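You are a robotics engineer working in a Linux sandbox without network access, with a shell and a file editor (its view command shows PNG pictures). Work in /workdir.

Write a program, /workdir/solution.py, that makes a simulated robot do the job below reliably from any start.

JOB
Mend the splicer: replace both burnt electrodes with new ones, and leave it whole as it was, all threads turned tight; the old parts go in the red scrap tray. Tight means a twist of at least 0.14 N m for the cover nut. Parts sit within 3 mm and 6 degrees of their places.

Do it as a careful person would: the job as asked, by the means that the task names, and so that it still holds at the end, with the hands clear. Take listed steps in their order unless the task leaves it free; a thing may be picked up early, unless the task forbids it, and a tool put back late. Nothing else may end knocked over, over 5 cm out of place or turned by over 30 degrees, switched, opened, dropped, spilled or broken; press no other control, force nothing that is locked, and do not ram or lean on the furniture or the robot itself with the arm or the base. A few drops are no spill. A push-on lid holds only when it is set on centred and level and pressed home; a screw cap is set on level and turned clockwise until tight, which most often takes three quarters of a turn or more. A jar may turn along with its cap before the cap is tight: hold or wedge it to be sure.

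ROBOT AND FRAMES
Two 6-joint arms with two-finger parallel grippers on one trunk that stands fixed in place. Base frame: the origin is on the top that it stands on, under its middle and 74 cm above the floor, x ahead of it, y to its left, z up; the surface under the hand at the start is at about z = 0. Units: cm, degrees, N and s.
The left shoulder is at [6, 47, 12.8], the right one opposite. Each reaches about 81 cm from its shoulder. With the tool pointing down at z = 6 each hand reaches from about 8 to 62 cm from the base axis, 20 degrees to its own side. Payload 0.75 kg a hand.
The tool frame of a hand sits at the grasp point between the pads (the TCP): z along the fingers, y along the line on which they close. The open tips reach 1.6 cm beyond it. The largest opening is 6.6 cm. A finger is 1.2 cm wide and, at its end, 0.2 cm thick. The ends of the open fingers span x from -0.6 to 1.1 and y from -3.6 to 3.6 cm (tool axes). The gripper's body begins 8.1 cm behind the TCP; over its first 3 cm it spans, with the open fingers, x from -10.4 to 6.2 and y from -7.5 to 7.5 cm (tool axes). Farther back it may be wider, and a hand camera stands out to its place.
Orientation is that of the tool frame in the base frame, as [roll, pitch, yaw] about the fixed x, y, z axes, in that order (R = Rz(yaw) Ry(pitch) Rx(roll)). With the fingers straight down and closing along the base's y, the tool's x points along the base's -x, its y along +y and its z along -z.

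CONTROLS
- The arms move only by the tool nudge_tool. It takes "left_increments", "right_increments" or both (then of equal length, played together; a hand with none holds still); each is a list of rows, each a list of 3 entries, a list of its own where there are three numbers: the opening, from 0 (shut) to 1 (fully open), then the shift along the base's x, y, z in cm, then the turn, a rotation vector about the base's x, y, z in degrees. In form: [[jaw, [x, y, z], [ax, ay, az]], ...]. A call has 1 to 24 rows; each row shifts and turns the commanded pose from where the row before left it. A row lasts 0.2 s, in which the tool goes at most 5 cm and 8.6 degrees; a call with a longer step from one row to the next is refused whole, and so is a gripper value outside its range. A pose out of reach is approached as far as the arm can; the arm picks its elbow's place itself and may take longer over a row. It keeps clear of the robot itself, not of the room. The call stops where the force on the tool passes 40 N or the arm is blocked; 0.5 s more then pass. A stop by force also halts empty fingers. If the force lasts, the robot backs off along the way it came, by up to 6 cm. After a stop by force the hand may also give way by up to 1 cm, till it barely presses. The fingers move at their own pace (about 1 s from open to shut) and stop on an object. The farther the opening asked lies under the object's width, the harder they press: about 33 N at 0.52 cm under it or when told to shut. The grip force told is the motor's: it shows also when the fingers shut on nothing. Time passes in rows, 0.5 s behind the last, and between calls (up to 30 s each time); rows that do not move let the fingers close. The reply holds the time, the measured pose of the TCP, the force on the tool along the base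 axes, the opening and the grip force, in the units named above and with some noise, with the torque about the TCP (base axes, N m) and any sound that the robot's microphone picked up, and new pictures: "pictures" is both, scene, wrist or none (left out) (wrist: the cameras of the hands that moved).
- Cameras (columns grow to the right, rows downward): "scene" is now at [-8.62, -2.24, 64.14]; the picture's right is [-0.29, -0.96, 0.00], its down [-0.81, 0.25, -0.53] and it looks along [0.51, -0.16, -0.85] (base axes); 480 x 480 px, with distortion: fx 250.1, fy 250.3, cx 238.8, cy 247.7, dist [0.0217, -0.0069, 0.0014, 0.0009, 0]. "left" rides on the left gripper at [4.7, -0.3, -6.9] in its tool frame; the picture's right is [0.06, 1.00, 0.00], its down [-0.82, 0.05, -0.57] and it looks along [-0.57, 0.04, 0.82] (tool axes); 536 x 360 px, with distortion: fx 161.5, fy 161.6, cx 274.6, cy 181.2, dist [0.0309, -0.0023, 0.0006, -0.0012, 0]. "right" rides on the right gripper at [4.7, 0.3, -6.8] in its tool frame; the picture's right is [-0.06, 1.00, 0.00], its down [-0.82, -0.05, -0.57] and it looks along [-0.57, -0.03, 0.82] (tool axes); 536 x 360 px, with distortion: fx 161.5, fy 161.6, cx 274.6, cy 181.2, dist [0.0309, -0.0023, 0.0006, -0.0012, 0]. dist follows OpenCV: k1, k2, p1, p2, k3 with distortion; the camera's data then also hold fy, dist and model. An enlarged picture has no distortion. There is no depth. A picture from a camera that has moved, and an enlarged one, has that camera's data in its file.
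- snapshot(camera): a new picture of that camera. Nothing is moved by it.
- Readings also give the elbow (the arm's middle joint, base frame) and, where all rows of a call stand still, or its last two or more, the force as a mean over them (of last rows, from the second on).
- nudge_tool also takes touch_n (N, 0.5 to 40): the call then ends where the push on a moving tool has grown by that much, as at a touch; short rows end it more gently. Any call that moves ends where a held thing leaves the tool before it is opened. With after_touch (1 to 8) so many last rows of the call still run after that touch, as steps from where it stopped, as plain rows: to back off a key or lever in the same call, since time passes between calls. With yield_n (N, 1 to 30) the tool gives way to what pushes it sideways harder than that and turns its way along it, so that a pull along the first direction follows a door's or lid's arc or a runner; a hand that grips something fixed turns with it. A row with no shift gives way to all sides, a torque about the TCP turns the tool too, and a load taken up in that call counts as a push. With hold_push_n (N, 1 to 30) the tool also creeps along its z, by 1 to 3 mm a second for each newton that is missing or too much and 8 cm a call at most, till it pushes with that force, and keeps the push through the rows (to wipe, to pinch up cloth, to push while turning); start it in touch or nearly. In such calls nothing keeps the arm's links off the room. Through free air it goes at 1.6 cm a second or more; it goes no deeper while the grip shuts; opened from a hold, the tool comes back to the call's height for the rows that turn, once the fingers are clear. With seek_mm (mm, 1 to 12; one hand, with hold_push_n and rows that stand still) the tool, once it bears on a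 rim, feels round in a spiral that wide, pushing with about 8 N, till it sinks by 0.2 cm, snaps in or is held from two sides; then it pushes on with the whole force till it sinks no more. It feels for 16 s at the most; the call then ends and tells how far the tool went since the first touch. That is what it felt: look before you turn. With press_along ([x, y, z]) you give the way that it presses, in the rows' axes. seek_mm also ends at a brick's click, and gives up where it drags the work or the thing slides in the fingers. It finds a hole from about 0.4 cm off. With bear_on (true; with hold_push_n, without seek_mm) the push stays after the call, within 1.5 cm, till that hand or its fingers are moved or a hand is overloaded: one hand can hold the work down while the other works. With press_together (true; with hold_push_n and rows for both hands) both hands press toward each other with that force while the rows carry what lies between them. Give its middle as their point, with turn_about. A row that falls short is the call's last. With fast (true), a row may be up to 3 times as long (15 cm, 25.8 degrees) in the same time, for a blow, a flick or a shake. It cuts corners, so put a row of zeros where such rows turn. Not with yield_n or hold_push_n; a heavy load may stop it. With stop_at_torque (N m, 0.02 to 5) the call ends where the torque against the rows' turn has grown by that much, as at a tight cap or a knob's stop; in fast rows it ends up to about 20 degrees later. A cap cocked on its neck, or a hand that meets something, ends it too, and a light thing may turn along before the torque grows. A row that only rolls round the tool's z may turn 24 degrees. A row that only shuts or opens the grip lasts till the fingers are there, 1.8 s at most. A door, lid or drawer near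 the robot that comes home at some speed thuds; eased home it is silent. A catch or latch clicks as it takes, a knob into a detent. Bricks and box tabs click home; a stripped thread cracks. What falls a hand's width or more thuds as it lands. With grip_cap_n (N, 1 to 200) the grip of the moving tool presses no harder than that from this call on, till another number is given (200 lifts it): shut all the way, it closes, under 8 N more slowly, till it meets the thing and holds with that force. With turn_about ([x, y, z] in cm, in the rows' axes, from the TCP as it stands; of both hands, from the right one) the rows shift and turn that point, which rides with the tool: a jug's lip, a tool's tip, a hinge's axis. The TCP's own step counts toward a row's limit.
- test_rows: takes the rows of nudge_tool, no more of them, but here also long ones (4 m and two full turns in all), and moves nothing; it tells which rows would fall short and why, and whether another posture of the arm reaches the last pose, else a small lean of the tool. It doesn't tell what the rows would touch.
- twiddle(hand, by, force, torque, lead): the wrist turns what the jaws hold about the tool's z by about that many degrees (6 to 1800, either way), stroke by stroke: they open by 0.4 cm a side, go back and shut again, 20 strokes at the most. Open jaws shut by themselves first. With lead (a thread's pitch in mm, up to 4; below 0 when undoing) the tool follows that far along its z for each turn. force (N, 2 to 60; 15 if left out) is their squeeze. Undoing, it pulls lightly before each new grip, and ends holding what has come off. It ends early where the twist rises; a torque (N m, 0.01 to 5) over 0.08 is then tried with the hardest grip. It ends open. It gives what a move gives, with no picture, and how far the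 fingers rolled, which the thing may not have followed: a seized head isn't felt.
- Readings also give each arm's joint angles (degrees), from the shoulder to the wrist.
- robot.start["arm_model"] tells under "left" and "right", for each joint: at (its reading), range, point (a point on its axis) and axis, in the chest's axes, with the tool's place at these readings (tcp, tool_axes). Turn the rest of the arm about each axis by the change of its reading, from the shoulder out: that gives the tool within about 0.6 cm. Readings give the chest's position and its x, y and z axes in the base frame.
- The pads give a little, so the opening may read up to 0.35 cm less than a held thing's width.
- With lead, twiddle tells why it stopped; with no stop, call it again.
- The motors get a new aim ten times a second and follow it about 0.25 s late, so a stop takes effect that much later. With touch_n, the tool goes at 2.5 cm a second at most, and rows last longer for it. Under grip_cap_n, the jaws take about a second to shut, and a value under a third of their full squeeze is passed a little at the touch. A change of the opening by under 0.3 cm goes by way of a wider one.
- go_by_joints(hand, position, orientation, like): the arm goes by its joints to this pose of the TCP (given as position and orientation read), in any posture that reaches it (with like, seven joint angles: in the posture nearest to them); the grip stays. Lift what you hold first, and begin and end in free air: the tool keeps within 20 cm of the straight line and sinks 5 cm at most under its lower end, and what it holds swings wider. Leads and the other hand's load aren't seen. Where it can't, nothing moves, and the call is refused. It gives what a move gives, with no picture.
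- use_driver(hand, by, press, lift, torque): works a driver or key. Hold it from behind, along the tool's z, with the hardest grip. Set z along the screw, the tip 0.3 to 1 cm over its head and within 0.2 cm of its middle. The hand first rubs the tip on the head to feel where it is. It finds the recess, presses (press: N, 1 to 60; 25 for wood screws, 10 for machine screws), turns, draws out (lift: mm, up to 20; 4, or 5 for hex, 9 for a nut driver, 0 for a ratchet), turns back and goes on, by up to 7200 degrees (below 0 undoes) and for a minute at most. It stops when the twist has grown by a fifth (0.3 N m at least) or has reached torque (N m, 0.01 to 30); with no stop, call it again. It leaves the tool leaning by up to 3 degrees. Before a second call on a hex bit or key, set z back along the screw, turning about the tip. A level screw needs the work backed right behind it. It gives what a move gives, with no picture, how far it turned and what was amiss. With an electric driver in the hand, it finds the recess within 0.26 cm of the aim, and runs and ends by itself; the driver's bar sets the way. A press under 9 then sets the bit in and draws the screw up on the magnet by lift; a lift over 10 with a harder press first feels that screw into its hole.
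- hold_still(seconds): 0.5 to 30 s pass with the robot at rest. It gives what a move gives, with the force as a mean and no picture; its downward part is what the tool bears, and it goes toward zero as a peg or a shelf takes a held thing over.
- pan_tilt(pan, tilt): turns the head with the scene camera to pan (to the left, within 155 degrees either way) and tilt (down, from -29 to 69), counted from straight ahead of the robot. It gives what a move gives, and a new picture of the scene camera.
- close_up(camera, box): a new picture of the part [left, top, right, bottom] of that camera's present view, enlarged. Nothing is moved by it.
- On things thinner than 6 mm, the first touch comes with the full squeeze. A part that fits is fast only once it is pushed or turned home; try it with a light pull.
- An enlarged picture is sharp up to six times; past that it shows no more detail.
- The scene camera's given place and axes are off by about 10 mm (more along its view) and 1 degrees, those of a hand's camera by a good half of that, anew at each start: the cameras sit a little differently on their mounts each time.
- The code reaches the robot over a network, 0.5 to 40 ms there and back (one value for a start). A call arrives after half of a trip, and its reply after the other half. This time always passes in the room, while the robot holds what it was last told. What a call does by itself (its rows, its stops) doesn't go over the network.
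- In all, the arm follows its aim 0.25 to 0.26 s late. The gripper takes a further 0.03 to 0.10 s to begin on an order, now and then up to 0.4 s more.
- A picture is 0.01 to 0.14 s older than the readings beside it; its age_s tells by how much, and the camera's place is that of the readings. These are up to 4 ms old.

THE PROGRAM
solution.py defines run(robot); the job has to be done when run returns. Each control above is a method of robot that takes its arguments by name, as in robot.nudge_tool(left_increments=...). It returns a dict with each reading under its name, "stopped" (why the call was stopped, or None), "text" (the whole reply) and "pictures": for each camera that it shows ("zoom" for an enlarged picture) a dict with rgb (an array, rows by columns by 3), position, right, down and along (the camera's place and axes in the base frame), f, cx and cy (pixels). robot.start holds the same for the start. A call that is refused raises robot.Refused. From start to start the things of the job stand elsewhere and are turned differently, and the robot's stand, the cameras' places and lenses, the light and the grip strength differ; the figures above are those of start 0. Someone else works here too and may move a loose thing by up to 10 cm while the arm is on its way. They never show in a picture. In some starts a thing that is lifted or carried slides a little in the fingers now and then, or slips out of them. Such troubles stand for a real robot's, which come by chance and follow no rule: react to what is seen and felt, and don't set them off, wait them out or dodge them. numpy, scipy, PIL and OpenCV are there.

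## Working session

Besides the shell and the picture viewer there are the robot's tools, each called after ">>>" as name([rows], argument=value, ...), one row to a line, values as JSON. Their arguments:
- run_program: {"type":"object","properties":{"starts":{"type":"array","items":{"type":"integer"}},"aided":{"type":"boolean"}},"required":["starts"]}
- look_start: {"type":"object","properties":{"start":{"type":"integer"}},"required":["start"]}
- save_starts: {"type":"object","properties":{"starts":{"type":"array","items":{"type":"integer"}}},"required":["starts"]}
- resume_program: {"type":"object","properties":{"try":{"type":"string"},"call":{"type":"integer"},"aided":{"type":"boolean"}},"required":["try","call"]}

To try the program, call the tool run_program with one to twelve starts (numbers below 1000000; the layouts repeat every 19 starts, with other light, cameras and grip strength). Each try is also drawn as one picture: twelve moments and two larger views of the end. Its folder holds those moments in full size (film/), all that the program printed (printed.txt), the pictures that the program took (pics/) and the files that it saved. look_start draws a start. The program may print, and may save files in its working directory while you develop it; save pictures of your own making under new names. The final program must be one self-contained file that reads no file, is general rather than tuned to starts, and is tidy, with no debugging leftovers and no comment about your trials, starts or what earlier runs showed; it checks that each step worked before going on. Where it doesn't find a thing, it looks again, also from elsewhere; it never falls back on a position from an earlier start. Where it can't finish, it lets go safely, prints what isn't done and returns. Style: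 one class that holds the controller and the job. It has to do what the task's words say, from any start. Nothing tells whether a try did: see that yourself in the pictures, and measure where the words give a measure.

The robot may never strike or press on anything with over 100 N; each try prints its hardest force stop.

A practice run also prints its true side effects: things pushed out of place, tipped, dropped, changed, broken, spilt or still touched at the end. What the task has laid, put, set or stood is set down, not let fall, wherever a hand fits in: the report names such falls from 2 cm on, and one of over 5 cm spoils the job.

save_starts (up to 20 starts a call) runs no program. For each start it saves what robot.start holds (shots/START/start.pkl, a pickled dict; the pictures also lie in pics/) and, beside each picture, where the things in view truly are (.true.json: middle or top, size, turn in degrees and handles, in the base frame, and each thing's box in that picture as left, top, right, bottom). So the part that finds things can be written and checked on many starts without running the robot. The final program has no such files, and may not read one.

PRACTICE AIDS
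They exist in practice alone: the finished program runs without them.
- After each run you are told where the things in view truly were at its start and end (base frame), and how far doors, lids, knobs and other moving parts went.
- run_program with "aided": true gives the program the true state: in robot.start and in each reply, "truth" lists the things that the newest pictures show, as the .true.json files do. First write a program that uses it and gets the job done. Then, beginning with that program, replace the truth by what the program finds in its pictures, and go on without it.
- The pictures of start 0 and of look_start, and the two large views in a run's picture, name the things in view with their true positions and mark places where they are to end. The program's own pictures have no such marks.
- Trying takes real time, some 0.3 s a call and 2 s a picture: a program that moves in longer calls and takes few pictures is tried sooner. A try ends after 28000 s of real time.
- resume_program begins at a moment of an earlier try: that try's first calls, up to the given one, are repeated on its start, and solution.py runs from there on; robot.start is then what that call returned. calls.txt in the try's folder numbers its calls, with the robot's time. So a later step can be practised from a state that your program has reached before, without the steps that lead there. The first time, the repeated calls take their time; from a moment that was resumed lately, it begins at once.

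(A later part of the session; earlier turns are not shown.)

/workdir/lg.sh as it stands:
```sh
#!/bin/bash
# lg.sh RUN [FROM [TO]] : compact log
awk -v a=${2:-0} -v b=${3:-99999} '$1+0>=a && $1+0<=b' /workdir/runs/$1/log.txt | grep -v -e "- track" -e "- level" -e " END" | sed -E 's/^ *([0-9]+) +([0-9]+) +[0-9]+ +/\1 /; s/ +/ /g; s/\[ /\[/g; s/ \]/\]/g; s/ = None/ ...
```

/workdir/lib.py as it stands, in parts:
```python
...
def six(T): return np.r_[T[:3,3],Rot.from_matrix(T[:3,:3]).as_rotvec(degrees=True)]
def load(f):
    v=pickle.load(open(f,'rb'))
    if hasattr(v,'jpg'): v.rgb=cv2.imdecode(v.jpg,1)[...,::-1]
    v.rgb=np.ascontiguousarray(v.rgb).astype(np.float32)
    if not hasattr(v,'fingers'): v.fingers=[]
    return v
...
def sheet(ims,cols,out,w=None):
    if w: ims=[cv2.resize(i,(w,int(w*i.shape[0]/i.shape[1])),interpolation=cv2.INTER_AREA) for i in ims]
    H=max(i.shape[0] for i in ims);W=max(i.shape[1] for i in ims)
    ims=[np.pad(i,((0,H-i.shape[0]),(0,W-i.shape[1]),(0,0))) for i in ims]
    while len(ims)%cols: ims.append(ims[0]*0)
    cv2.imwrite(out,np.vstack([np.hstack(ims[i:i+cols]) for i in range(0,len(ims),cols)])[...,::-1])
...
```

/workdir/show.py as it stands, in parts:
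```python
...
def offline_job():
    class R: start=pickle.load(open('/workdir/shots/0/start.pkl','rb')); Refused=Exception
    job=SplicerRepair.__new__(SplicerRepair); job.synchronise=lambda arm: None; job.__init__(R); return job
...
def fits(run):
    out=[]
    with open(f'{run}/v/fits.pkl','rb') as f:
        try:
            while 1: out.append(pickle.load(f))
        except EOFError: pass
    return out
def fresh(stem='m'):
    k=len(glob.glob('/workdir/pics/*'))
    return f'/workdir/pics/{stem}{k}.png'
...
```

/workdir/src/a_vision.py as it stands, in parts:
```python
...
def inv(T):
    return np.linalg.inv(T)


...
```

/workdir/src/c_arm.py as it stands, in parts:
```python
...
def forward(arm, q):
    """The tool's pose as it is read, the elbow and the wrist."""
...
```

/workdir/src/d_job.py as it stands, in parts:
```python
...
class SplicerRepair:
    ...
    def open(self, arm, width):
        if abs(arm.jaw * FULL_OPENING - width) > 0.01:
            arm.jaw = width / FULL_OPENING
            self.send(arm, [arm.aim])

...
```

```bash
cd /workdir; W=175 ./lg.sh 038_start42 84 100; echo; W=175 ./lg.sh 038_start40 92 108; echo;  W=175 ./lg.sh 038_start46 80 115
```

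```text
84 - plan mirror bridge None = 
84 > pick mirror bridge
86 - travel left [16.33 5.7 16.86 -0.07 -0.03 -76.46] 
87 match v39 splicer q 0.92 d 0.1 [16.51 5.47 10.08 -0.09 0.1 -76.51] shift [0.12 0.02 0.12]
87 match v39 mirror bridge q 0.93 d 0.1 [16.53 5.46 11.76 -0.35 -0.02 -76.5] shift [-0. -0.01 -0.02]
89 match v40 splicer q 0.95 d 0.1 [16.52 5.48 10.03 0.03 -0.05 -76.49] shift [-0.01 0.01 -0.06]
89 match v40 mirror bridge q 1.00 d 0.0 [16.53 5.48 11.72 -0.08 -0.09 -76.5] shift [0.01 0.01 0.01]
89 - settle left [16.47 5.72 13.22 0. 0. -76.5] calls 0 err [0.11 -0.04 -0.07]
93 - lower left [16.47 5.72 11.92 0. 0. -76.5] 0.50 = 0.14 calls 4 err [-0.08 0.04 -0.14]
94 - settle left [16.47 5.72 11.92 0. 0. -76.5] calls 1 err [-0.03 0.01 -0.02]
96 - shut left mirror bridge 0.20 w 1.27 tw -0.02 q5 1.0 lag 0.06 z 13.54
98 SETBACK in pick mirror bridge : the mirror bridge slid out of the fingers
98 > recover mirror bridge
100 > survey [6]

93 - settle right [15.97 -3.39 13.07 0. 0. 88.17] calls 2 err [0.03 -0.03 -0.01]
97 - lower right [15.97 -3.39 11.77 0. 0. 88.17] 0.50 = -0.04 calls 4 err [0.03 -0.07 0.04]
97 - settle right [15.97 -3.39 11.77 0. 0. 88.17] calls 0 err [0.03 -0.07 0.04]
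99 - shut right mirror bridge 0.20 w 1.29 tw 0.01 q5 -10.0 lag -0.11 z 13.34
101 < pick = True 
101 > put mirror bridge
103 - travel right [30.32 -54.96 5.17 0.06 -0.05 0.06] 
106 - lower right [30.32 -54.95 -1.03 0.06 -0.05 0.06] = 3.00 calls 2 err [-0.89 0. -2.88]
106 SETBACK in put mirror bridge : the mirror bridge did not come to rest at the right height
106 > recover mirror bridge
107 > survey [6]

80 - settle left [16.26 4.8 13.42 0. 0. -79.34] calls 1 err [0.03 0. 0.21]
84 - lower left [16.26 4.8 12.12 0. 0. -79.34] 0.50 = -0.04 calls 4 err [-0.01 0.02 0.04]
84 - settle left [16.26 4.8 12.12 0. 0. -79.34] calls 0 err [-0.01 0.02 0.04]
86 - shut left mirror bridge 0.20 w 1.29 tw 0.00 q5 3.9 lag 0.12 z 13.71
88 < pick = True 
88 > put mirror bridge
89 - travel left [0.04 20.24 5.19 -0.06 -0.18 -89.58] 
91 SETBACK in follow left (3, 6) 0.45 : the left hand did not get to where it was sent
91 > recover mirror bridge
92 > survey [6]
96 > find None splicer [28.89 -4.45 0.] 75
98 match v33 splicer q 0.92 d 1.6 [16.37 4.41 9.78 -0.05 -0.7 -80.83] shift [-0.02 0.86 -0.22]
98 < find = True rel [16.37 4.41 9.78 -0.05 -0.7 -80.83]
98 > find None scrap tray [28.89 -4.45 0.] 75
100 match v35 scrap tray q 0.98 d 1.4 [19.5 -27.7 -0.05 -0.42 -0.85 -90.29] shift [0.11 -0.75 -0.05]
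100 < find = True rel [19.5 -27.7 -0.05 -0.42 -0.85 -90.29]
100 > find None el holder [28.89 -4.45 0.] 75
102 match v37 el holder q 0.91 d 6.2 [5.94 -24.18 -0.65 -1.29 -0.26 -90.41] shift [-0.45 -0.23 -0.65]
102 match v37 el holder q 0.91 d 11.8 [5.93 -24.17 -0.62 -1.3 -0.08 -90.44] shift [-0.46 -0.22 -0.62]
102 match v37 el holder q 0.96 d 8.1 [5.63 -23.77 0.29 -0.27 -0.53 -90.14] shift [-0.76 0.18 0.29]
102 < find = True rel [5.63 -23.77 0.29 -0.27 -0.53 -90.14]
102 > find None first new el [28.89 -4.45 0.] 75
104 match v39 first new el q 0.99 d 0.1 [7.88 -32.86 0.01 0.04 -0.13 -128.99] shift [-0. -0.16 0.01]
104 < find = True rel [7.88 -32.86 0.01 0.04 -0.13 -128.99]
104 > find None second new el [28.89 -4.45 0.] 75
106 match v41 second new el q 0.98 d 0.1 [7.28 -10.51 -0.01 -0.04 -0.1 -4.22] shift [-0.11 -0.06 -0.01]
106 < find = True rel [7.28 -10.51 -0.01 -0.04 -0.1 -4.22]
106 > find None wind hood [28.89 -4.45 0.] 75
108 match v43 wind hood q 0.89 d 4.3 [21.3 25.79 -0.53 -0.11 -0.67 -91.96] shift [0.25 -0.49 -0.53]
108 match v43 wind hood q 0.90 d 9.7 [21.3 25.79 -0.53 -0.14 -0.68 -91.96] shift [0.25 -0.49 -0.53]
108 match v43 wind hood q 0.89 d 11.4 [21.31 25.79 -0.54 -0.1 -0.68 -91.95] shift [0.25 -0.49 -0.54]
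108 match v43 wind hood q 0.90 d 27.6 [21.3 25.79 -0.52 -0.16 -0.68 -91.97] shift [0.24 -0.5 -0.52]
108 < find = True rel [21.3 25.79 -0.53 -0.11 -0.67 -91.96]
108 - plan mirror bridge None = 
108 > put mirror bridge
110 - travel left [0.04 20.24 5.19 -0.06 -0.18 -89.58] 
114 - lower left [0.05 20.23 -1.01 -0.06 -0.18 -89.58] = 2.55 calls 3 err [0.1 1. -2.38]
114 SETBACK in put mirror bridge : the mirror bridge did not come to rest at the right height
114 > recover mirror bridge
115 > survey [6]
```

View /workdir/runs/038_start40/film.png

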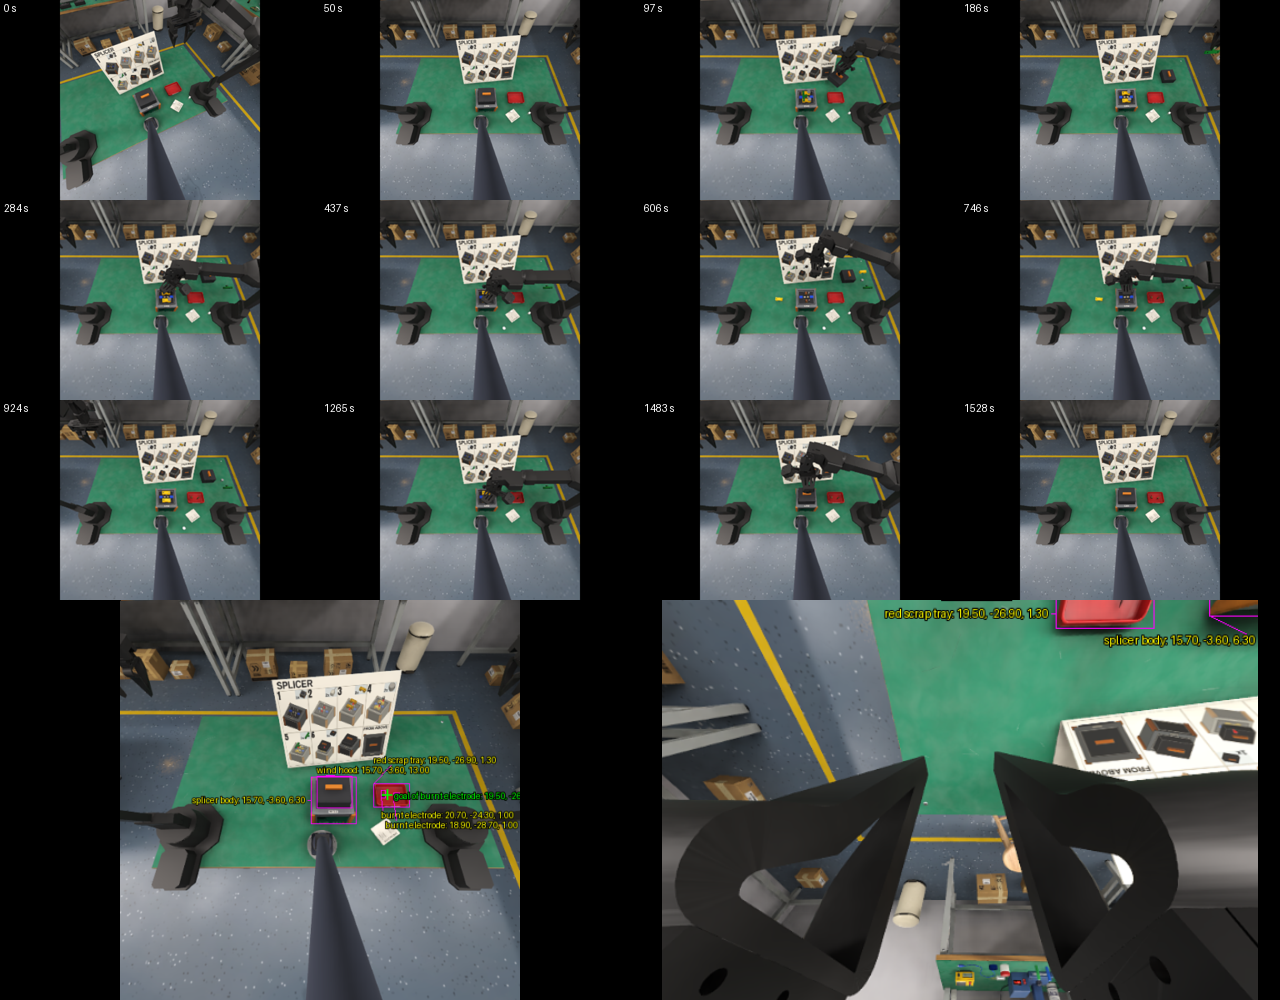

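```bash
cd /workdir; cat > t31.py <<'EOF'
from show import *
import sys
def sends(run):
    out=[]
    with open(f'/workdir/runs/{run}/sends.pkl','rb') as f:
        try:
            while 1: out.append(pickle.load(f))
        except EOFError: pass
    return out
if __name__=='__main__':
    job=offline_job(); A={a.name:a for a in job.arms}
    for c,name,aim0,q0,aims,q,jaw,w,F,M,ja in sends(sys.argv[1]):
        if int(sys.argv[2])<=c<=int(sys.argv[3]):
            a=A[name]; print(c,name[0],'n',len(aims),'aim',forward(a,aims[-1])[0][:3,3],'got',forward(a,q)[0][:3,3],'dq',np.degrees(aims[-1]-q).round(1),'w',w,'F',F,'M',M)
EOF
python3 t31.py 038_start40 101 107; python3 t31.py 038_start46 88 92;python3 t31.py 038_start46 110 114; python3 t31.py 038_start42 95 99
```

```text
101 r n 6 aim [15.93 -3.06 20.14] got [15.9  -3.07 18.27] dq [-0.  -1.8 -0.9 -0.   0.3 -0.2] w 1.29 F [0.0, 1.0, -6.3] M [0.21, -0.09, -0.02]
103 r n 47 aim [ 30.71 -55.1    6.8 ] got [ 30.82 -55.     7.13] dq [-0.1  0.2  0.6 -0.2 -0.9  0.1] w 1.29 F [1.1, -0.2, 3.0] M [0.13, 0.14, -0.08]
104 r n 4 aim [ 30.74 -55.04   2.79] got [ 31.32 -54.9    3.53] dq [-0.4  1.2  0.5 -0.4 -0.1 -0.2] w 1.32 F [1.9, 0.4, 24.2] M [0.25, 0.28, -0.08]
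105 r n 3 aim [ 31.35 -55.     3.2 ] got [ 31.41 -54.93   3.44] dq [-0.2  0.6 -0.1 -0.   0.1  0.1] w 1.29 F [1.3, 0.9, 22.3] M [0.22, 0.37, 0.0]
106 r n 1 aim [ 31.83 -55.05   3.91] got [ 31.44 -54.94   3.45] dq [ 0.  -0.5 -0.5 -0.   0.1  0. ] w 1.29 F [2.3, 0.8, 11.4] M [0.14, 0.31, 0.01]
107 r n 8 aim [ 31.72 -55.05   9.38] got [ 30.68 -54.82   8.06] dq [ 0.  -1.3 -1.6  0.2 -0.1 -0. ] w 1.29 F [-0.1, -0.5, -5.9] M [-0.12, -0.13, 0.03]
88 l n 6 aim [16.4   4.45 20.54] got [16.42  4.41 18.78] dq [-0.  -1.8 -0.8  0.   0.3 -0.1] w 1.29 F [0.0, -2.3, -5.4] M [-0.25, -0.03, 0.02]
89 l n 21 aim [ 0.01 19.73  7.35] got [ 0.1  19.93  6.86] dq [-0.2 -0.9 -0.1  0.2 -0.2  0.3] w 1.29 F [-1.1, -8.1, -0.4] M [0.27, 0.05, 0.04]
90 l n 4 aim [-0.05 19.82  2.85] got [-0.03 18.56  4.12] dq [-0.5  1.2  1.6 -0.1 -0.2  0. ] w 1.31 F [0.3, -5.4, 24.3] M [0.32, -0.05, 0.03]
92 l n 8 aim [-0.03 18.27 10.13] got [ 0.06 18.78  9.2 ] dq [-0.1 -0.9 -1.   0.1  0.3 -0.1] w 1.29 F [0.0, 0.0, -6.2] M [-0.28, 0.1, 0.01]
110 l n 40 aim [ 0.01 19.73  7.35] got [ 0.04 19.94  6.7 ] dq [-0.2 -1.1 -0.3  0.3  0.2 -0.1] w 1.29 F [-0.8, -8.2, -1.0] M [0.3, 0.04, 0.03]
111 l n 4 aim [ 0.   19.81  2.85] got [ 0.01 19.18  3.42] dq [-0.1  0.5  0.8 -0.3 -0.   0.5] w 1.29 F [1.1, -5.0, 16.3] M [0.41, -0.13, 0.03]
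112 l n 3 aim [-0.01 19.14  3.12] got [ 0.   19.08  3.27] dq [-0.1  0.2  0.1  0.  -0.2  0.1] w 1.29 F [-0.3, -5.0, 13.9] M [0.49, -0.24, -0.02]
113 l n 4 aim [-0.06 19.25  2.77] got [-0.02 18.98  3.  ] dq [-0.2  0.4  0.1  0.1  0.3 -0.3] w 1.29 F [-0.1, -6.7, 14.9] M [0.39, -0.28, -0.03]
114 l n 1 aim [-0.1  18.54  3.51] got [-0.02 19.    2.99] dq [-0.  -0.6 -0.5  0.  -0.1 -0. ] w 1.29 F [0.0, -2.7, 5.2] M [-0.08, -0.04, 0.0]
95 l n 1 aim [16.62  5.24 14.47] got [16.55  5.48 13.54] dq [ 0.  -1.  -0.4 -0.  -0.2 -0.1] w 2.6 F [0.1, -1.9, -0.4] M [0.06, 0.01, -0.01]
96 l n 1 aim [16.62  5.24 14.47] got [16.58  5.41 13.54] dq [ 0.  -0.9 -0.5 -0.1  0.1  0.1] w 1.27 F [2.8, -6.2, 1.6] M [0.24, 0.1, -0.02]
97 l n 5 aim [16.64  5.18 16.48] got [16.59  5.42 14.67] dq [-0.  -1.9 -0.7 -0.  -0.1 -0. ] w 1.27 F [0.5, -2.1, -5.1] M [-0.27, -0.06, 0.02]
98 l n 6 aim [16.61  5.33 20.21] got [16.61  5.36 18.42] dq [-0.  -1.7 -1.   0.   0.5 -0. ] w 0.0 F [1.2, -2.0, -5.6] M [-0.24, -0.05, -0.02]
99 l n 1 aim [16.62  5.32 20.19] got [16.6   5.4  18.45] dq [-0.  -1.6 -1.  -0.   0.3 -0. ] w 2.6 F [-1.1, 3.4, -2.7] M [-0.26, -0.16, 0.01]
```

```bash
cd /workdir; W=130 ./lg.sh 038_start42 100 135 | grep -e "find" -e travel | grep -v "< find"| head -20; ls runs/038_start42/v | wc -l; ls runs/038_start40/film runs/038_start40/pics | head -30; W=170 ./lg.sh 038_start40 165 205 | grep -v -e find -e "match.*v[4-7][0-9] [stefw]"
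```

```text
104 > find None splicer [23.88 -3.07 0.] 75
106 > find None scrap tray [23.88 -3.07 0.] 75
108 > find None el holder [23.88 -3.07 0.] 75
110 > find None first new el [23.88 -3.07 0.] 75
112 > find None second new el [23.88 -3.07 0.] 75
114 > find None wind hood [23.88 -3.07 0.] 75
116 > find None mirror bridge [23.88 -3.07 0.] 75
122 - travel left [15.86 9.38 21. 0. 0. -80.] 
122 > find left mirror bridge [16.55 5.44 0.] 18
127 - travel left [9.31 3.94 21. 0. 0. -80.] 
127 > find left mirror bridge [10. 0. 0.] 18
132 - travel left [28. 3.46 21. 0. 0. -60.] 
132 > find left mirror bridge [30. 0. 0.] 18
256
runs/038_start40/film:
00_0s.png
01_50s.png
02_97s.png
03_186s.png
04_284s.png
05_437s.png
06_606s.png
07_746s.png
08_924s.png
09_1265s.png
10_1483s.png
11_1528s.png

runs/038_start40/pics:
000_left.json
000_left.png
000_right.json
000_right.png
000_scene.json
000_scene.png
005_zoom.json
005_zoom.png
009_zoom.json
009_zoom.png
010_scene.json
010_scene.png
011_zoom.json
011_zoom.png
012_zoom.json
165 - travel right [30.32 -54.96 5.17 0.06 -0.05 0.06] 
169 - lower right [30.32 -54.95 -1.03 0.06 -0.05 0.06] = 2.02 calls 3 err [-0.54 0.05 -2.01]
169 SETBACK in put mirror bridge : the mirror bridge did not come to rest at the right height
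169 > recover mirror bridge
170 > survey [6]
175 match v93 splicer q 0.95 d 5.5 [16.03 -3.57 9.44 -0.03 0.23 -88.04] shift [0.41 -1.79 -0.56]
177 match v95 scrap tray q 0.96 d 8.5 [20.1 -27.39 -0.84 -0.28 0.43 -89.94] shift [0.48 -0.62 -0.84]
179 match v97 el holder q 0.96 d 3.8 [5.83 -23.4 -0.6 -0.19 0. -56.72] shift [-0.29 -0.12 -0.6]
181 match v99 first new el q 0.93 d 0.2 [7.62 -35.51 0. -0.08 -0.2 -142.95] shift [0.01 -0.24 0.]
183 match v101 second new el q 0.83 d 10.2 [8.84 -22.6 -0.22 -0.03 -0.06 -154.74] shift [-0.78 1.43 -0.22]
183 match v101 second new el q 0.62 d 11.5 [9. -22.58 -0.21 0.02 0.02 -143.85] shift [-0.62 1.45 -0.22]
184 match v102 second new el q 0.85 d 0.1 [8.76 -22.53 -0.01 0.01 -0.07 -156.87] shift [-0.09 0.09 -0.02]
184 match v102 second new el q 0.63 d 2.2 [8.67 -22.46 -0.01 0.11 -0.02 -169.74] shift [-0.17 0.16 -0.02]
184 match v102 second new el q 0.79 d 4.3 [8.79 -22.5 0. 0.08 0.04 -151.51] shift [-0.06 0.12 -0.]
184 match v102 second new el q 0.69 d 0.1 [8.75 -22.52 0.01 -0.06 -0. 24.33] shift [-0.1 0.1 0.]
186 match v104 wind hood q 0.73 d 8.0 [39.48 -39.92 -0.74 -1.01 0.22 -177.07] shift [0.06 -0.64 -0.74]
186 match v104 wind hood q 0.74 d 13.8 [39.46 -39.9 -0.72 -1.03 0.26 -177.08] shift [0.04 -0.63 -0.72]
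186 match v104 wind hood q 0.74 d 14.7 [39.49 -39.94 -0.76 -0.97 0.18 -177.04] shift [0.08 -0.66 -0.76]
186 match v104 wind hood q 0.66 d 27.5 [39.37 -39.64 -0.39 -0.57 0.66 -176.76] shift [-0.04 -0.36 -0.39]
188 match v106 wind hood q 0.79 d 8.6 [39.52 -39.95 -0.78 -1.62 0.2 -177.44] shift [0.06 -0.1 -0.78]
188 match v106 wind hood q 0.77 d 13.6 [39.5 -39.93 -0.76 -1.03 0.19 -177.11] shift [0.04 -0.08 -0.76]
188 match v106 wind hood q 0.75 d 14.0 [39.52 -39.95 -0.79 -0.96 0.13 -177.06] shift [0.06 -0.1 -0.79]
197 - plan mirror bridge None = 
197 > put mirror bridge
198 - travel right [30.32 -54.96 5.17 0.06 -0.05 0.06] 
204 - lower right [30.32 -54.95 -1.03 0.06 -0.05 0.06] = 1.07 calls 5 err [-0.5 0.1 -1.06]
```

```bash
cd /workdir; cat > t32.py <<'EOF'
from show import *
ims=[]
import glob
for n in (40,):
    ims.append(load(f'runs/038_start42/v/{n:03d}.pkl').rgb.astype(np.uint8))
k=0
for n in range(41,70):
    v=load(f'runs/038_start42/v/{n:03d}.pkl')
    if v.arm and k<2: ims.append(v.rgb.astype(np.uint8)); k+=1; print(n,[t for t in v.truth if 'bridge' in t['name']])
f=cv2.imread('runs/038_start40/film/03_186s.png')[...,::-1]; print(f.shape)
h=f.shape[0]; ims.append(cv2.resize(f[int(.15*h):int(.35*h),int(.8*h):],None,fx=5,fy=5,interpolation=cv2.INTER_CUBIC))
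out=fresh(); sheet(ims,2,out,600); print(out)
EOF
python3 t32.py
```

```text
57 [{'name': 'mirror bridge', 'centre': [16.4, 5.4, 13.3], 'size': [3.1, 7.2, 1.0], 'yaw': -75.0, 'tilt': 90, 'foot_top_z': [11.7, 14.8]}]
58 [{'name': 'mirror bridge', 'centre': [16.4, 5.4, 13.3], 'size': [3.1, 7.2, 1.0], 'yaw': -75.0, 'tilt': 90, 'foot_top_z': [11.7, 14.8]}]
(400, 640, 3)
/workdir/pics/m13.png
```

View /workdir/pics/m13.png

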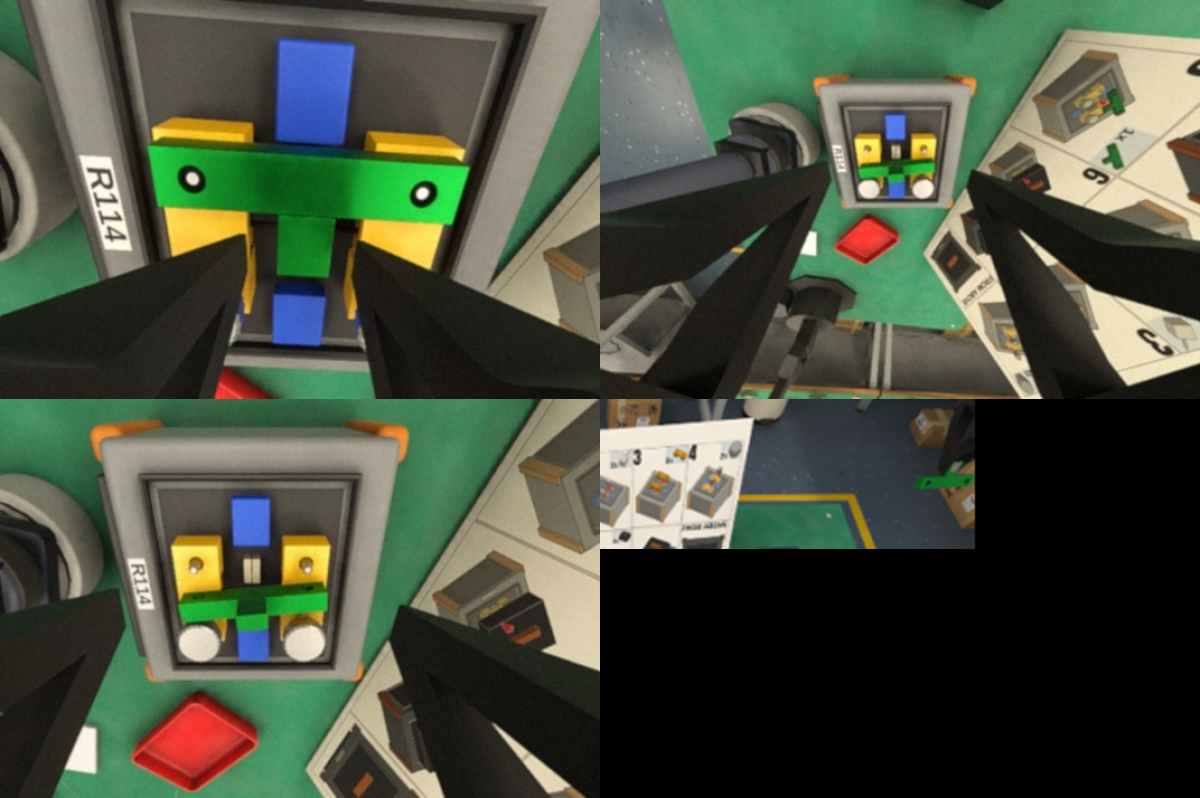

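```bash
cd /workdir; grep -h STOP runs/038_*/log.txt | cut -c1-220; F='grep -v -e find -e survey'; W=150 ./lg.sh 038_start43 406 419 | $F; python3 t31.py 038_start43 413 418; W=150 ./lg.sh 038_start47 368 379| $F; python3 t31.py 038_start47 374 378;  W=150 ./lg.sh 038_start40 1005 1018| $F; python3 t31.py 038_start40 1012 1017; W=150 ./lg.sh 038_start40 1092 1108| $F;  python3 t31.py 038_start40 1103 1108
```

```text
 676  991 1331      STOP stopped in row 4 (right hand): the torque grew by the amount asked; the commanded pose is now the measured one
 778 1170 1594      STOP stopped in row 9 (right hand): the torque grew by the amount asked; the commanded pose is now the measured one
 819 1100 1463      STOP stopped in row 4 (right hand): the torque grew by the amount asked; the commanded pose is now the measured one
 912 1270 1703      STOP stopped in row 3 (right hand): the torque grew by the amount asked; the commanded pose is now the measured one
1016 1398 1865     STOP stopped in row 16 (right hand): the held thing left the tool; the commanded pose is now the measured one
 723 1078 1434      STOP stopped in row 6 (right hand): the torque grew by the amount asked; the commanded pose is now the measured one
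 417  582  793    STOP stopped in row 15 (right hand): the held thing left the tool; the commanded pose is now the measured one
 794 1114 1399      STOP stopped in row 6 (left hand): the torque grew by the amount asked; the commanded pose is now the measured one
 898 1302 1657      STOP stopped in row 6 (right hand): the torque grew by the amount asked; the commanded pose is now the measured one
 731 1032 1292      STOP stopped in row 5 (right hand): the torque grew by the amount asked; the commanded pose is now the measured one
 780 1105 1530      STOP stopped in row 3 (right hand): the torque grew by the amount asked; the commanded pose is now the measured one
 884 1297 1812      STOP stopped in row 3 (right hand): the torque grew by the amount asked; the commanded pose is now the measured one
 740 1030 1322      STOP stopped in row 4 (left hand): the torque grew by the amount asked; the commanded pose is now the measured one
 377  528  763    STOP stopped in row 5 (right hand): the held thing left the tool; the commanded pose is now the measured one
 716 1007 1319      STOP stopped in row 7 (left hand): the torque grew by the amount asked; the commanded pose is now the measured one
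 836 1202 1585      STOP stopped in row 6 (left hand): the torque grew by the amount asked; the commanded pose is now the measured one
407 - settle right [16.09 0.86 12.17 0. 0. 147.59] calls 2 err [0.02 -0.05 -0.01]
411 - lower right [16.09 0.86 10.87 0. 0. 147.59] 0.50 = -0.19 calls 4 err [0.01 -0.05 0.2]
412 - settle right [16.09 0.86 10.87 0. 0. 147.59] calls 1 err [0.03 -0. -0.]
414 - shut right second burnt el 0.20 w 1.51 tw -0.02 q5 -69.0 lag 0.00 z 12.55
416 < pick = True 
416 > put second burnt el
417 STOP stopped in row 15 (right hand): the held thing left the tool; the commanded pose is now the measured one
417 SOUND heard thud
418 SETBACK in follow right (34, 6) : the right arm was stopped: stopped in row 15 (right hand): the held thing left the tool; the commanded pose is n
418 > recover second burnt el
413 r n 1 aim [15.85  1.25 13.61] got [15.84  1.03 12.53] dq [ 0.  -1.  -0.4  0.1 -0.1 -0. ] w 2.3 F [-0.4, -3.0, -1.4] M [0.11, 0.11, 0.01]
414 r n 1 aim [15.85  1.25 13.61] got [15.83  1.   12.55] dq [ 0.  -1.  -0.4  0.1 -0.3  0. ] w 1.51 F [-0.6, -4.7, -1.0] M [0.22, 0.03, -0.02]
415 r n 4 aim [15.87  1.22 15.56] got [15.84  1.01 13.47] dq [-0.  -2.  -0.7  0.1  0.1 -0. ] w 1.51 F [-0.7, 1.7, -5.6] M [0.2, 0.01, 0.01]
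416 r n 7 aim [15.88  1.22 18.24] got [15.85  1.06 17.53] dq [ 0.1 -0.3 -0.9 -0.1  0.2  0.1] w 1.51 F [-3.0, -12.8, -4.4] M [0.18, -0.13, 0.01]
418 r n 35 aim [ 17.95 -18.81   8.65] got [ 12.7  -14.11  18.02] dq [-11.4   0.5  18.4  -0.2 -19.1 132.6] w 0.0 F [-0.6, -3.7, -3.4] M [0.21, -0.1, -0.05]
368 - settle right [19.52 -2.73 12.67 0. 0. 117.83] calls 1 err [-0.11 -0.02 0.05]
372 - lower right [19.52 -2.73 11.37 0. 0. 117.83] 0.50 = -0.06 calls 4 err [0.07 0.16 0.05]
374 - settle right [19.52 -2.73 11.37 0. 0. 117.83] calls 2 err [0.01 0.03 -0.09]
376 - shut right first burnt el 0.20 w 1.50 tw -0.02 q5 -45.7 lag 0.03 z 13.09
377 STOP stopped in row 5 (right hand): the held thing left the tool; the commanded pose is now the measured one
378 SETBACK in follow right (4, 6) 0.45 : the right arm was stopped: stopped in row 5 (right hand): the held thing left the tool; the commanded pose i
378 > recover first burnt el
374 r n 2 aim [19.38 -2.46 13.77] got [19.37 -2.49 13.06] dq [-0.  -1.   0.2  0.  -0.3 -0.1] w 2.24 F [1.9, 6.8, 1.6] M [0.09, -0.06, -0.01]
375 r n 1 aim [19.43 -2.29 14.12] got [19.33 -2.6  13.08] dq [-0.  -0.9 -0.5  0.  -0.3 -0. ] w 2.24 F [-1.5, 0.2, -1.5] M [-0.05, 0.1, 0.01]
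376 r n 1 aim [19.43 -2.29 14.12] got [19.33 -2.59 13.09] dq [ 0.  -0.9 -0.6 -0.1 -0.2  0. ] w 1.5 F [-0.9, -1.2, 0.4] M [0.0, 0.1, -0.02]
378 r n 5 aim [19.4  -2.36 15.94] got [19.42 -2.7  13.92] dq [ 0.1 -1.7 -1.2  0.2  0.4  0.3] w 0.0 F [1.5, 4.4, 0.4] M [-0.21, 0.14, 0.0]
1009 - lower right [39.33 -39.98 4.6 0. 0. -0.19] 0.50 = -0.11 calls 5 err [0.05 0.11 0.11]
1012 - settle right [39.33 -39.98 4.6 0. 0. -0.19] calls 3 err [-0.06 -0.07 -0.04]
1014 - shut right wind hood 0.20 w 1.32 tw -0.03 q5 14.3 lag -0.25 z 6.27
1015 < pick = True 
1015 > put wind hood
1015 > seat wind hood 
1016 STOP stopped in row 16 (right hand): the held thing left the tool; the commanded pose is now the measured one
1017 SETBACK in follow right (35, 6) : the right arm was stopped: stopped in row 16 (right hand): the held thing left the tool; the commanded pose is 
1017 > recover wind hood
1012 r n 2 aim [ 40.16 -39.81   7.22] got [ 39.68 -39.92   6.23] dq [-0.  -1.2 -0.5  0.1 -0.1 -0.2] w 3.39 F [3.1, 2.2, -3.3] M [-0.13, 0.22, 0.06]
1013 r n 1 aim [ 40.06 -39.83   6.89] got [ 39.7  -39.94   6.24] dq [ 0.  -0.7 -0.5 -0.  -0.  -0.1] w 3.39 F [-3.3, -1.7, -1.4] M [0.14, -0.19, 0.0]
1014 r n 1 aim [ 40.06 -39.83   6.89] got [ 39.7  -39.95   6.26] dq [ 0.  -0.7 -0.4  0.1 -0.1 -0.2] w 1.32 F [-3.7, -1.4, -0.2] M [0.13, -0.2, -0.03]
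1015 r n 8 aim [ 40.09 -39.8   12.54] got [ 39.64 -40.    11.15] dq [-0.  -1.5 -0.9  0.3  0.1 -0.4] w 1.32 F [0.5, 0.1, -7.4] M [-0.06, -0.21, 0.05]
1017 r n 36 aim [16.09 -3.58 22.14] got [ 30.3  -25.87  15.76] dq [ 35.6  21.2 -40.    0.2  16.5 -12.5] w 0.0 F [-2.9, -2.7, -3.6] M [0.16, -0.18, -0.03]
1092 match v258 splicer q 0.98 d 0.7 [16.14 -3.74 9.89 0.53 -0.3 -93.45] shift [0.01 -0.01 -0.03]
1092 > pick wind hood
1094 - travel right [16.05 -3.74 19.41 -0.19 -0.58 86.58] 
1095 match v259 splicer q 0.98 d 0.2 [16.05 -3.75 9.95 -0.27 0.25 -93.69] shift [-0.01 0.01 0.06]
1095 match v259 wind hood q 0.98 d 0.0 [16.18 -3.69 9.73 0.58 -0.17 -93.65] shift [-0. -0. 0.]
1097 match v260 splicer q 0.94 d 0.4 [16.09 -3.78 9.86 -0.27 -0.09 -93.51] shift [-0.02 -0.03 -0.09]
1097 match v260 wind hood q 0.95 d 0.0 [16.18 -3.69 9.64 0.57 -0.16 -93.46] shift [-0. -0. 0.]
1099 - settle right [16.18 -3.69 15.69 0. 0. 86.54] calls 2 err [0.08 -0.01 0.02]
1103 - lower right [16.18 -3.69 14.39 0. 0. 86.54] 0.50 = 0.07 calls 4 err [0.02 -0. -0.07]
1103 - settle right [16.18 -3.69 14.39 0. 0. 86.54] calls 0 err [0.02 -0. -0.07]
1105 - shut right wind hood 0.20 w 1.32 tw -0.02 q5 -8.9 lag -0.02 z 16.08
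1106 SOUND heard pop
1107 SETBACK in pick wind hood : the wind hood slid out of the fingers
1107 > recover wind hood
1103 r n 1 aim [16.19 -3.19 17.02] got [16.18 -3.39 16.05] dq [ 0.  -0.9 -0.5  0.  -0.2  0. ] w 3.39 F [-1.3, -2.2, -4.0] M [0.24, -0.01, 0.01]
1104 r n 1 aim [16.21 -3.26 17.04] got [16.18 -3.39 16.06] dq [ 0.  -0.9 -0.5 -0.  -0.   0. ] w 3.39 F [-0.5, 1.7, -2.0] M [0.18, 0.0, -0.04]
1105 r n 1 aim [16.21 -3.26 17.04] got [16.16 -3.39 16.07] dq [-0.  -0.9 -0.5 -0.  -0.  -0. ] w 1.32 F [0.0, 4.2, 0.5] M [-0.11, 0.08, -0.02]
1106 r n 5 aim [16.18 -3.29 18.81] got [16.13 -3.44 17.23] dq [-0.  -1.8 -0.4 -0.  -0.5  0.1] w 1.32 F [-0.4, -1.7, -6.3] M [0.22, -0.02, -0.02]
1107 r n 7 aim [16.17 -3.26 21.96] got [16.19 -3.53 21.4 ] dq [ 0.1 -0.2 -0.8  0.1 -0.1  0.1] w 0.0 F [-2.7, -13.1, -5.0] M [0.14, -0.11, -0.04]
1108 r n 1 aim [16.2  -3.31 21.99] got [16.19 -3.51 21.4 ] dq [ 0.1 -0.3 -0.7 -0.  -0.1 -0. ] w 3.39 F [-2.4, -11.6, -5.5] M [0.18, -0.16, 0.01]
```

```bash
cd /workdir; cat > t33.py <<'EOF'
from show import *
import sys
for run in sorted(glob.glob('/workdir/runs/%s_*'%sys.argv[1])):
    out=[]
    for n,name,prior,spread,loose,T,q in fits(run):
        if tuple(spread) in ((0.2,0.2,2.0,2.0),(0.6,0.6,10.0,8.0)):
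            d=six(inv(prior)@T)
            out.append('%s q%.2f z%+.2f xy%.2f r%.0f'%(''.join(w[0] for w in name.split()),q,d[2],np.hypot(*d[:2]),np.linalg.norm(d[3:])))
    print(run[-2:],' | '.join(out))
EOF
python3 t33.py 038
```

```text
39 fne q0.92 z-0.05 xy0.05 r2 | sne q0.89 z-0.11 xy0.08 r1 | fec q0.97 z-0.26 xy0.05 r1 | sec q0.97 z+0.01 xy0.04 r1 | fcn q0.80 z+0.03 xy0.10 r0 | scn q0.84 z+0.12 xy0.08 r0 | mb q0.99 z-0.01 xy0.11 r1 | wh q0.88 z+0.02 xy0.03 r0 | wh q0.67 z+0.25 xy0.19 r4 | wh q0.80 z-0.20 xy0.09 r1
40 fne q0.94 z-0.05 xy0.13 r0 | sne q0.93 z-0.04 xy0.02 r1 | fec q0.99 z+0.08 xy0.05 r1 | sec q0.97 z+0.12 xy0.09 r2 | fcn q0.86 z+0.09 xy0.07 r0 | scn q0.82 z+0.03 xy0.05 r0 | mb q0.91 z-0.15 xy0.05 r1 | wh q0.84 z+0.07 xy0.03 r0
41 fne q0.98 z-0.05 xy0.05 r1 | sne q0.95 z-0.04 xy0.05 r1 | fec q1.00 z+0.03 xy0.08 r1 | sec q0.98 z+0.05 xy0.13 r1 | fcn q0.87 z+0.02 xy0.07 r0 | scn q0.88 z+0.08 xy0.01 r0 | mb q0.99 z+0.04 xy0.03 r2 | wh q0.79 z-0.00 xy0.05 r1 | wh q0.76 z-0.04 xy0.10 r2 | wh q0.78 z+0.12 xy0.01 r1 | wh q0.79 z+0.09 xy0.26 r1
42 
43 fne q0.78 z+0.06 xy0.02 r1 | sne q0.97 z-0.08 xy0.07 r1 | fec q0.95 z+0.02 xy0.10 r0 | sec q0.94 z-0.50 xy0.04 r1 | fcn q0.80 z+0.05 xy0.13 r0 | scn q0.81 z+0.04 xy0.02 r0 | mb q0.96 z+0.04 xy0.12 r1 | wh q0.84 z-0.01 xy0.03 r1 | wh q0.88 z+0.01 xy0.14 r1 | wh q0.92 z-0.00 xy0.04 r2 | wh q0.89 z+0.01 xy0.06 r2 | wh q0.85 z-0.02 xy0.07 r0 | wh q0.86 z-0.07 xy0.18 r1 | wh q0.86 z+0.02 xy0.02 r1
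44 fne q0.86 z+0.05 xy0.08 r0 | sne q0.98 z+0.00 xy0.04 r0 | fec q0.95 z+0.11 xy0.22 r1 | sec q0.97 z+0.05 xy0.03 r1 | fcn q0.81 z+0.11 xy0.07 r0 | scn q0.79 z+0.08 xy0.04 r0 | mb q0.99 z+0.11 xy0.09 r2 | wh q0.82 z+0.07 xy0.08 r1
45 fne q0.93 z-0.19 xy0.07 r1 | sne q1.00 z-0.07 xy0.02 r1 | fec q0.97 z+0.04 xy0.05 r0 | sec q0.98 z+0.06 xy0.04 r1 | fcn q0.84 z+0.04 xy0.02 r0 | scn q0.84 z-0.08 xy0.08 r0 | mb q1.00 z+0.03 xy0.06 r1 | wh q0.92 z-0.00 xy0.01 r0
46 fne q0.93 z-0.02 xy0.21 r1 | sne q0.95 z-0.02 xy0.03 r1 | fec q0.98 z+0.09 xy0.08 r1 | sec q0.93 z+0.08 xy0.03 r1 | fcn q0.82 z+0.05 xy0.08 r0 | scn q0.59 z+0.03 xy0.06 r0
47 
48 fne q0.98 z-0.13 xy0.06 r1 | sne q0.91 z-0.12 xy0.10 r1 | fec q0.94 z+0.03 xy0.11 r0 | sec q0.92 z-0.01 xy0.03 r1 | fcn q0.73 z-0.03 xy0.03 r0 | scn q0.82 z+0.00 xy0.07 r0 | mb q1.00 z-0.02 xy0.12 r2 | wh q0.89 z-0.02 xy0.10 r1 | wh q0.89 z-0.01 xy0.02 r0
49 
50 
```

```bash
cd /workdir; for r in 43 41; do s=$(grep "===== 17" runs/038_start$r/log.txt | awk '{print $1}'); W=135 ./lg.sh 038_start$r $s | grep -v -e find -e survey -e "> p" -e "> seat" -e travel -e "- plan" -e "< pick" -e "sight" -e "- shut" -e "settle" | head -48; echo; done
```

```text
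944 < put = True 
944 ===== 17 put back the wind hood
944 > move wind hood splicer
948 match v159 splicer q 0.91 d 0.1 [17.44 3.39 10.15 -0.1 0.09 -31.04] shift [-0.02 0.05 -0.08]
950 match v160 splicer q 0.92 d 0.3 [17.42 3.35 10.2 0.07 -0.07 -30.72] shift [-0.05 -0.05 0.05]
953 match v161 wind hood q 0.95 d 2.2 [2.88 19.96 -0.03 0.58 -0.12 -90.32] shift [-0.07 -0.45 -0.35]
955 match v162 wind hood q 0.91 d 1.0 [2.9 19.96 -0.05 0.32 -0.82 -90.13] shift [0.02 0. -0.02]
960 - lower left [2.9 19.96 4.7 -0. -0. -90.13] 0.50 = 0.02 calls 4 err [0.05 -0.02 -0.02]
966 match v163 wind hood q 0.84 d 0.5 [17.26 3.39 11.1 1.07 -0.38 -30.87] shift [-0.01 0.03 -0.01]
975 SOUND heard snap
976 - lower left [17.42 3.33 14.53 -0.92 0.53 -30.63] 0.32 = 0.24 calls 6 err [0.05 -0.02 -0.24]
978 < seat = True 
981 match v164 splicer q 0.77 d 2.7 [17.37 3.44 10.3 1.06 0.1 -30.71] shift [-0.03 0.1 0.1]
981 match v164 wind hood q 0.76 d 0.0 [17.32 3.23 10.05 -0.82 -0.56 -30.73] shift [-0. 0. -0.]
982 < put = False 
986 match v165 splicer q 0.95 d 0.3 [17.43 3.25 10.23 0.1 0.4 -31.04] shift [0.08 -0.05 -0.05]
988 match v166 splicer q 0.82 d 0.2 [17.46 3.24 10.22 0.06 -0.15 -30.7] shift [-0.05 0.04 -0.01]
991 match v167 splicer q 0.92 d 0.1 [17.48 3.18 10.2 -0.12 0.23 -30.94] shift [0.03 -0.06 -0.01]
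991 match v167 wind hood q 0.92 d 0.0 [17.49 3.12 9.97 -0.83 -0.53 -30.96] shift [-0. -0. -0.]
993 match v168 splicer q 0.84 d 0.1 [17.51 3.25 10.23 0.06 -0.03 -30.66] shift [-0.01 0.05 0.03]
993 match v168 wind hood q 0.85 d 0.0 [17.48 3.17 10. -0.83 -0.53 -30.68] shift [-0. 0. -0.]
999 - lower left [17.48 3.17 14.75 0. 0. -30.67] 0.50 = 0.04 calls 4 err [-0.06 -0.02 -0.04]
1002 SOUND heard pop
1006 match v169 wind hood q 0.88 d 1.5 [17.39 3.32 11.48 -0.49 -0.6 -30.35] shift [-0.1 0.09 0.01]
1013 SOUND heard snap
1014 - lower left [17.72 3.13 14.57 0.72 0.46 -30.5] 0.32 = 0.18 calls 6 err [0.16 -0.07 -0.19]
1016 < seat = True 
1019 match v170 splicer q 0.71 d 1.2 [17.65 3.17 10.22 0.37 0.4 -30.46] shift [0.14 -0.06 -0.01]
1019 match v170 wind hood q 0.72 d 1.6 [17.51 3.13 9.96 -1.16 -2.01 -30.81] shift [-0.04 0.02 0.02]
1020 < put = False 
1024 match v171 splicer q 0.89 d 0.9 [17.76 2.97 10.25 -0.16 0.77 -30.71] shift [0.08 -0.14 0.03]
1026 match v172 splicer q 0.82 d 1.4 [17.78 3.07 10.24 0.03 -0.42 -30.32] shift [-0.16 0.11 -0.]
1029 match v173 splicer q 0.92 d 1.0 [17.78 3.02 10.22 0.03 0.82 -30.52] shift [0.06 -0.07 -0.03]
1029 match v173 wind hood q 0.92 d 0.0 [17.75 2.99 9.97 -1.14 -1.89 -30.86] shift [-0.01 0. -0.]
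1031 match v174 splicer q 0.84 d 0.8 [17.83 3.1 10.24 0.2 -0.2 -30.25] shift [-0.1 0.13 0.01]
1031 match v174 wind hood q 0.85 d 0.0 [17.62 3.09 9.98 -1.13 -1.9 -30.59] shift [0. 0. 0.]
1036 - lower left [17.62 3.09 14.73 0. 0. -30.59] 0.50 = -0.09 calls 4 err [-0.02 -0.12 0.1]
1040 SOUND heard pop
1044 match v175 wind hood q 0.92 d 2.2 [17.83 3. 11.34 -1.03 -2.02 -29.93] shift [0.02 -0.03 -0.]
1054 - lower left [17.96 3. 14.52 1.09 2.02 -30.1] 0.32 = 0.76 calls 5 err [0.12 0.02 -0.76]
1063 - lower left [17.96 3. 14.52 1.09 2.02 -30.1] 0.32 = 0.61 calls 2 err [0.27 -0.13 -0.53]
1072 SOUND heard snap
1072 < seat = True 
1075 match v176 splicer q 0.85 d 4.8 [17.79 2.99 10.44 -0.85 -1.08 -30.16] shift [-0. -0.09 0.2]
1075 match v176 wind hood q 0.85 d 0.0 [17.37 3.11 10.13 -1.6 -0.3 -30.91] shift [0.01 -0.01 0.]
1076 < put = False 
1080 match v177 splicer q 0.88 d 2.2 [17.9 3.13 10.3 1. -0.58 -30.23] shift [0.21 0. -0.14]
1082 match v178 splicer q 0.80 d 0.8 [17.72 3.1 10.31 0.31 0.15 -30.01] shift [0.01 0.15 0.]

914 < put = True 
914 ===== 17 put back the wind hood
914 > move wind hood splicer
918 match v169 splicer q 0.94 d 0.0 [15.89 -6.06 10.37 0.01 0.13 81.29] shift [0.02 -0.06 -0.05]
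920 match v170 splicer q 0.96 d 0.2 [15.86 -5.99 10.41 -0.06 -0.1 81.45] shift [-0.06 0.06 0.04]
923 match v171 wind hood q 0.93 d 5.7 [21.12 -27.85 -0.03 0.52 -0.11 -89.77] shift [-0.55 0.15 0.77]
925 match v172 wind hood q 0.91 d 0.1 [21.11 -27.85 -0.02 0.48 0.04 -89.81] shift [-0. 0. 0.02]
931 - lower right [21.11 -27.85 4.73 0. 0. 90.19] 0.50 = -0.18 calls 4 err [0.14 0.08 0.17]
938 match v173 wind hood q 0.79 d 0.3 [15.84 -6.1 11.59 -0.92 0.26 -98.19] shift [0.01 -0.05 -0.]
949 - lower right [15.82 -5.99 14.75 -0.36 -0.39 81.04] 0.32 = 0.31 calls 6 err [-0.03 0.03 -0.31]
951 SOUND heard snap
951 < seat = True 
954 match v174 splicer q 0.84 d 0.2 [15.86 -6.06 10.44 -0.02 0.1 81.24] shift [0.02 -0.07 0.03]
954 match v174 wind hood q 0.83 d 0.0 [15.89 -5.97 10.18 0.85 0.78 -98.68] shift [-0. -0. 0.]
955 < put = False 
959 match v175 splicer q 0.89 d 1.4 [15.98 -6.02 10.34 -1.03 -0.05 81.3] shift [0.11 0.03 -0.1]
961 match v176 splicer q 0.85 d 1.3 [15.82 -5.96 10.44 -0.31 0.65 81.36] shift [-0.01 -0.09 0.1]
964 match v177 splicer q 0.90 d 0.8 [15.79 -5.82 10.48 0.68 0.37 81.38] shift [-0.07 0.05 0.05]
964 match v177 wind hood q 0.90 d 0.3 [15.88 -5.75 10.14 0.35 1.32 -98.53] shift [-0.06 0.04 -0.08]
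966 match v178 splicer q 0.78 d 3.1 [15.93 -6.04 10.58 -0.6 -0.9 81.35] shift [0.02 -0.17 0.11]
966 match v178 wind hood q 0.81 d 0.0 [15.78 -5.95 10.26 0.45 1.11 -98.66] shift [0.02 -0.01 0.01]
971 - lower right [15.78 -5.95 15.01 0. 0. 81.33] 0.50 = -0.03 calls 4 err [0.01 0.11 0.03]
975 SOUND heard pop
979 match v179 wind hood q 0.76 d 1.2 [15.69 -5.95 11.54 0.91 2.11 -98.3] shift [0.01 0.1 -0.04]
985 SOUND heard snap
986 - lower right [15.8 -5.96 14.92 -1.97 0.68 81.38] 0.32 = 0.09 calls 6 err [-0.03 -0.04 -0.09]
988 < seat = True 
991 match v180 splicer q 0.83 d 0.3 [15.84 -6.07 10.66 -0.23 -0.11 81.35] shift [0.04 -0.01 0.07]
991 match v180 wind hood q 0.86 d 0.2 [15.89 -5.95 10.32 1.04 0.13 -98.57] shift [0.03 -0.05 0.05]
992 < put = False 
996 match v181 splicer q 0.86 d 1.5 [15.74 -5.81 10.44 0.9 0.28 81.49] shift [-0.08 0.25 -0.21]
998 match v182 splicer q 0.84 d 2.4 [15.8 -6.01 10.51 1.05 -0.19 81.62] shift [-0.1 -0.1 0.07]
1001 match v183 splicer q 0.91 d 1.1 [15.88 -6.04 10.43 0.89 0.01 81.82] shift [0.01 0.08 -0.09]
1001 match v183 wind hood q 0.90 d 0.0 [16.04 -6.08 10.12 0.71 0.09 -98.04] shift [-0.02 -0.02 0.02]
1003 match v184 splicer q 0.73 d 0.4 [15.88 -6.13 10.43 -0.08 0.13 81.66] shift [-0.1 0.04 -0.]
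1003 match v184 wind hood q 0.73 d 0.0 [15.94 -6.02 10.11 0.69 0.13 -98.19] shift [-0. 0. -0.]
1008 - lower right [15.94 -6.02 14.86 0. 0. 81.81] 0.50 = -0.05 calls 4 err [-0.02 -0.07 0.05]
1011 SOUND heard pop
1015 match v185 wind hood q 0.78 d 0.8 [15.94 -6.08 11.75 1.07 -0.31 -98.4] shift [-0. -0.01 0.12]
1030 - lower right [15.87 -5.96 14.58 0.5 0.58 81.86] 0.32 = 0.37 calls 6 err [-0.06 -0.05 -0.36]
1032 SOUND heard snap
1032 < seat = True 
1035 match v186 splicer q 0.76 d 0.8 [15.95 -6.21 10.39 -0.41 0.33 81.93] shift [0.06 -0.1 -0.03]
1035 match v186 wind hood q 0.73 d 3.9 [16.22 -6.03 10.22 3.16 -2.12 -98.06] shift [0.29 -0.07 0.06]
1036 < put = False 
1040 match v187 splicer q 0.89 d 4.2 [15.92 -6.08 10.24 1.42 1.11 81.38] shift [-0.02 0.07 -0.15]
1042 match v188 splicer q 0.77 d 4.3 [15.93 -6.14 10.3 0.67 0.35 81.95] shift [-0.36 0.01 0.06]
1045 match v189 splicer q 0.88 d 0.2 [16.23 -6.16 10.29 0.26 0.14 81.97] shift [0.21 0.01 -0.01]
```

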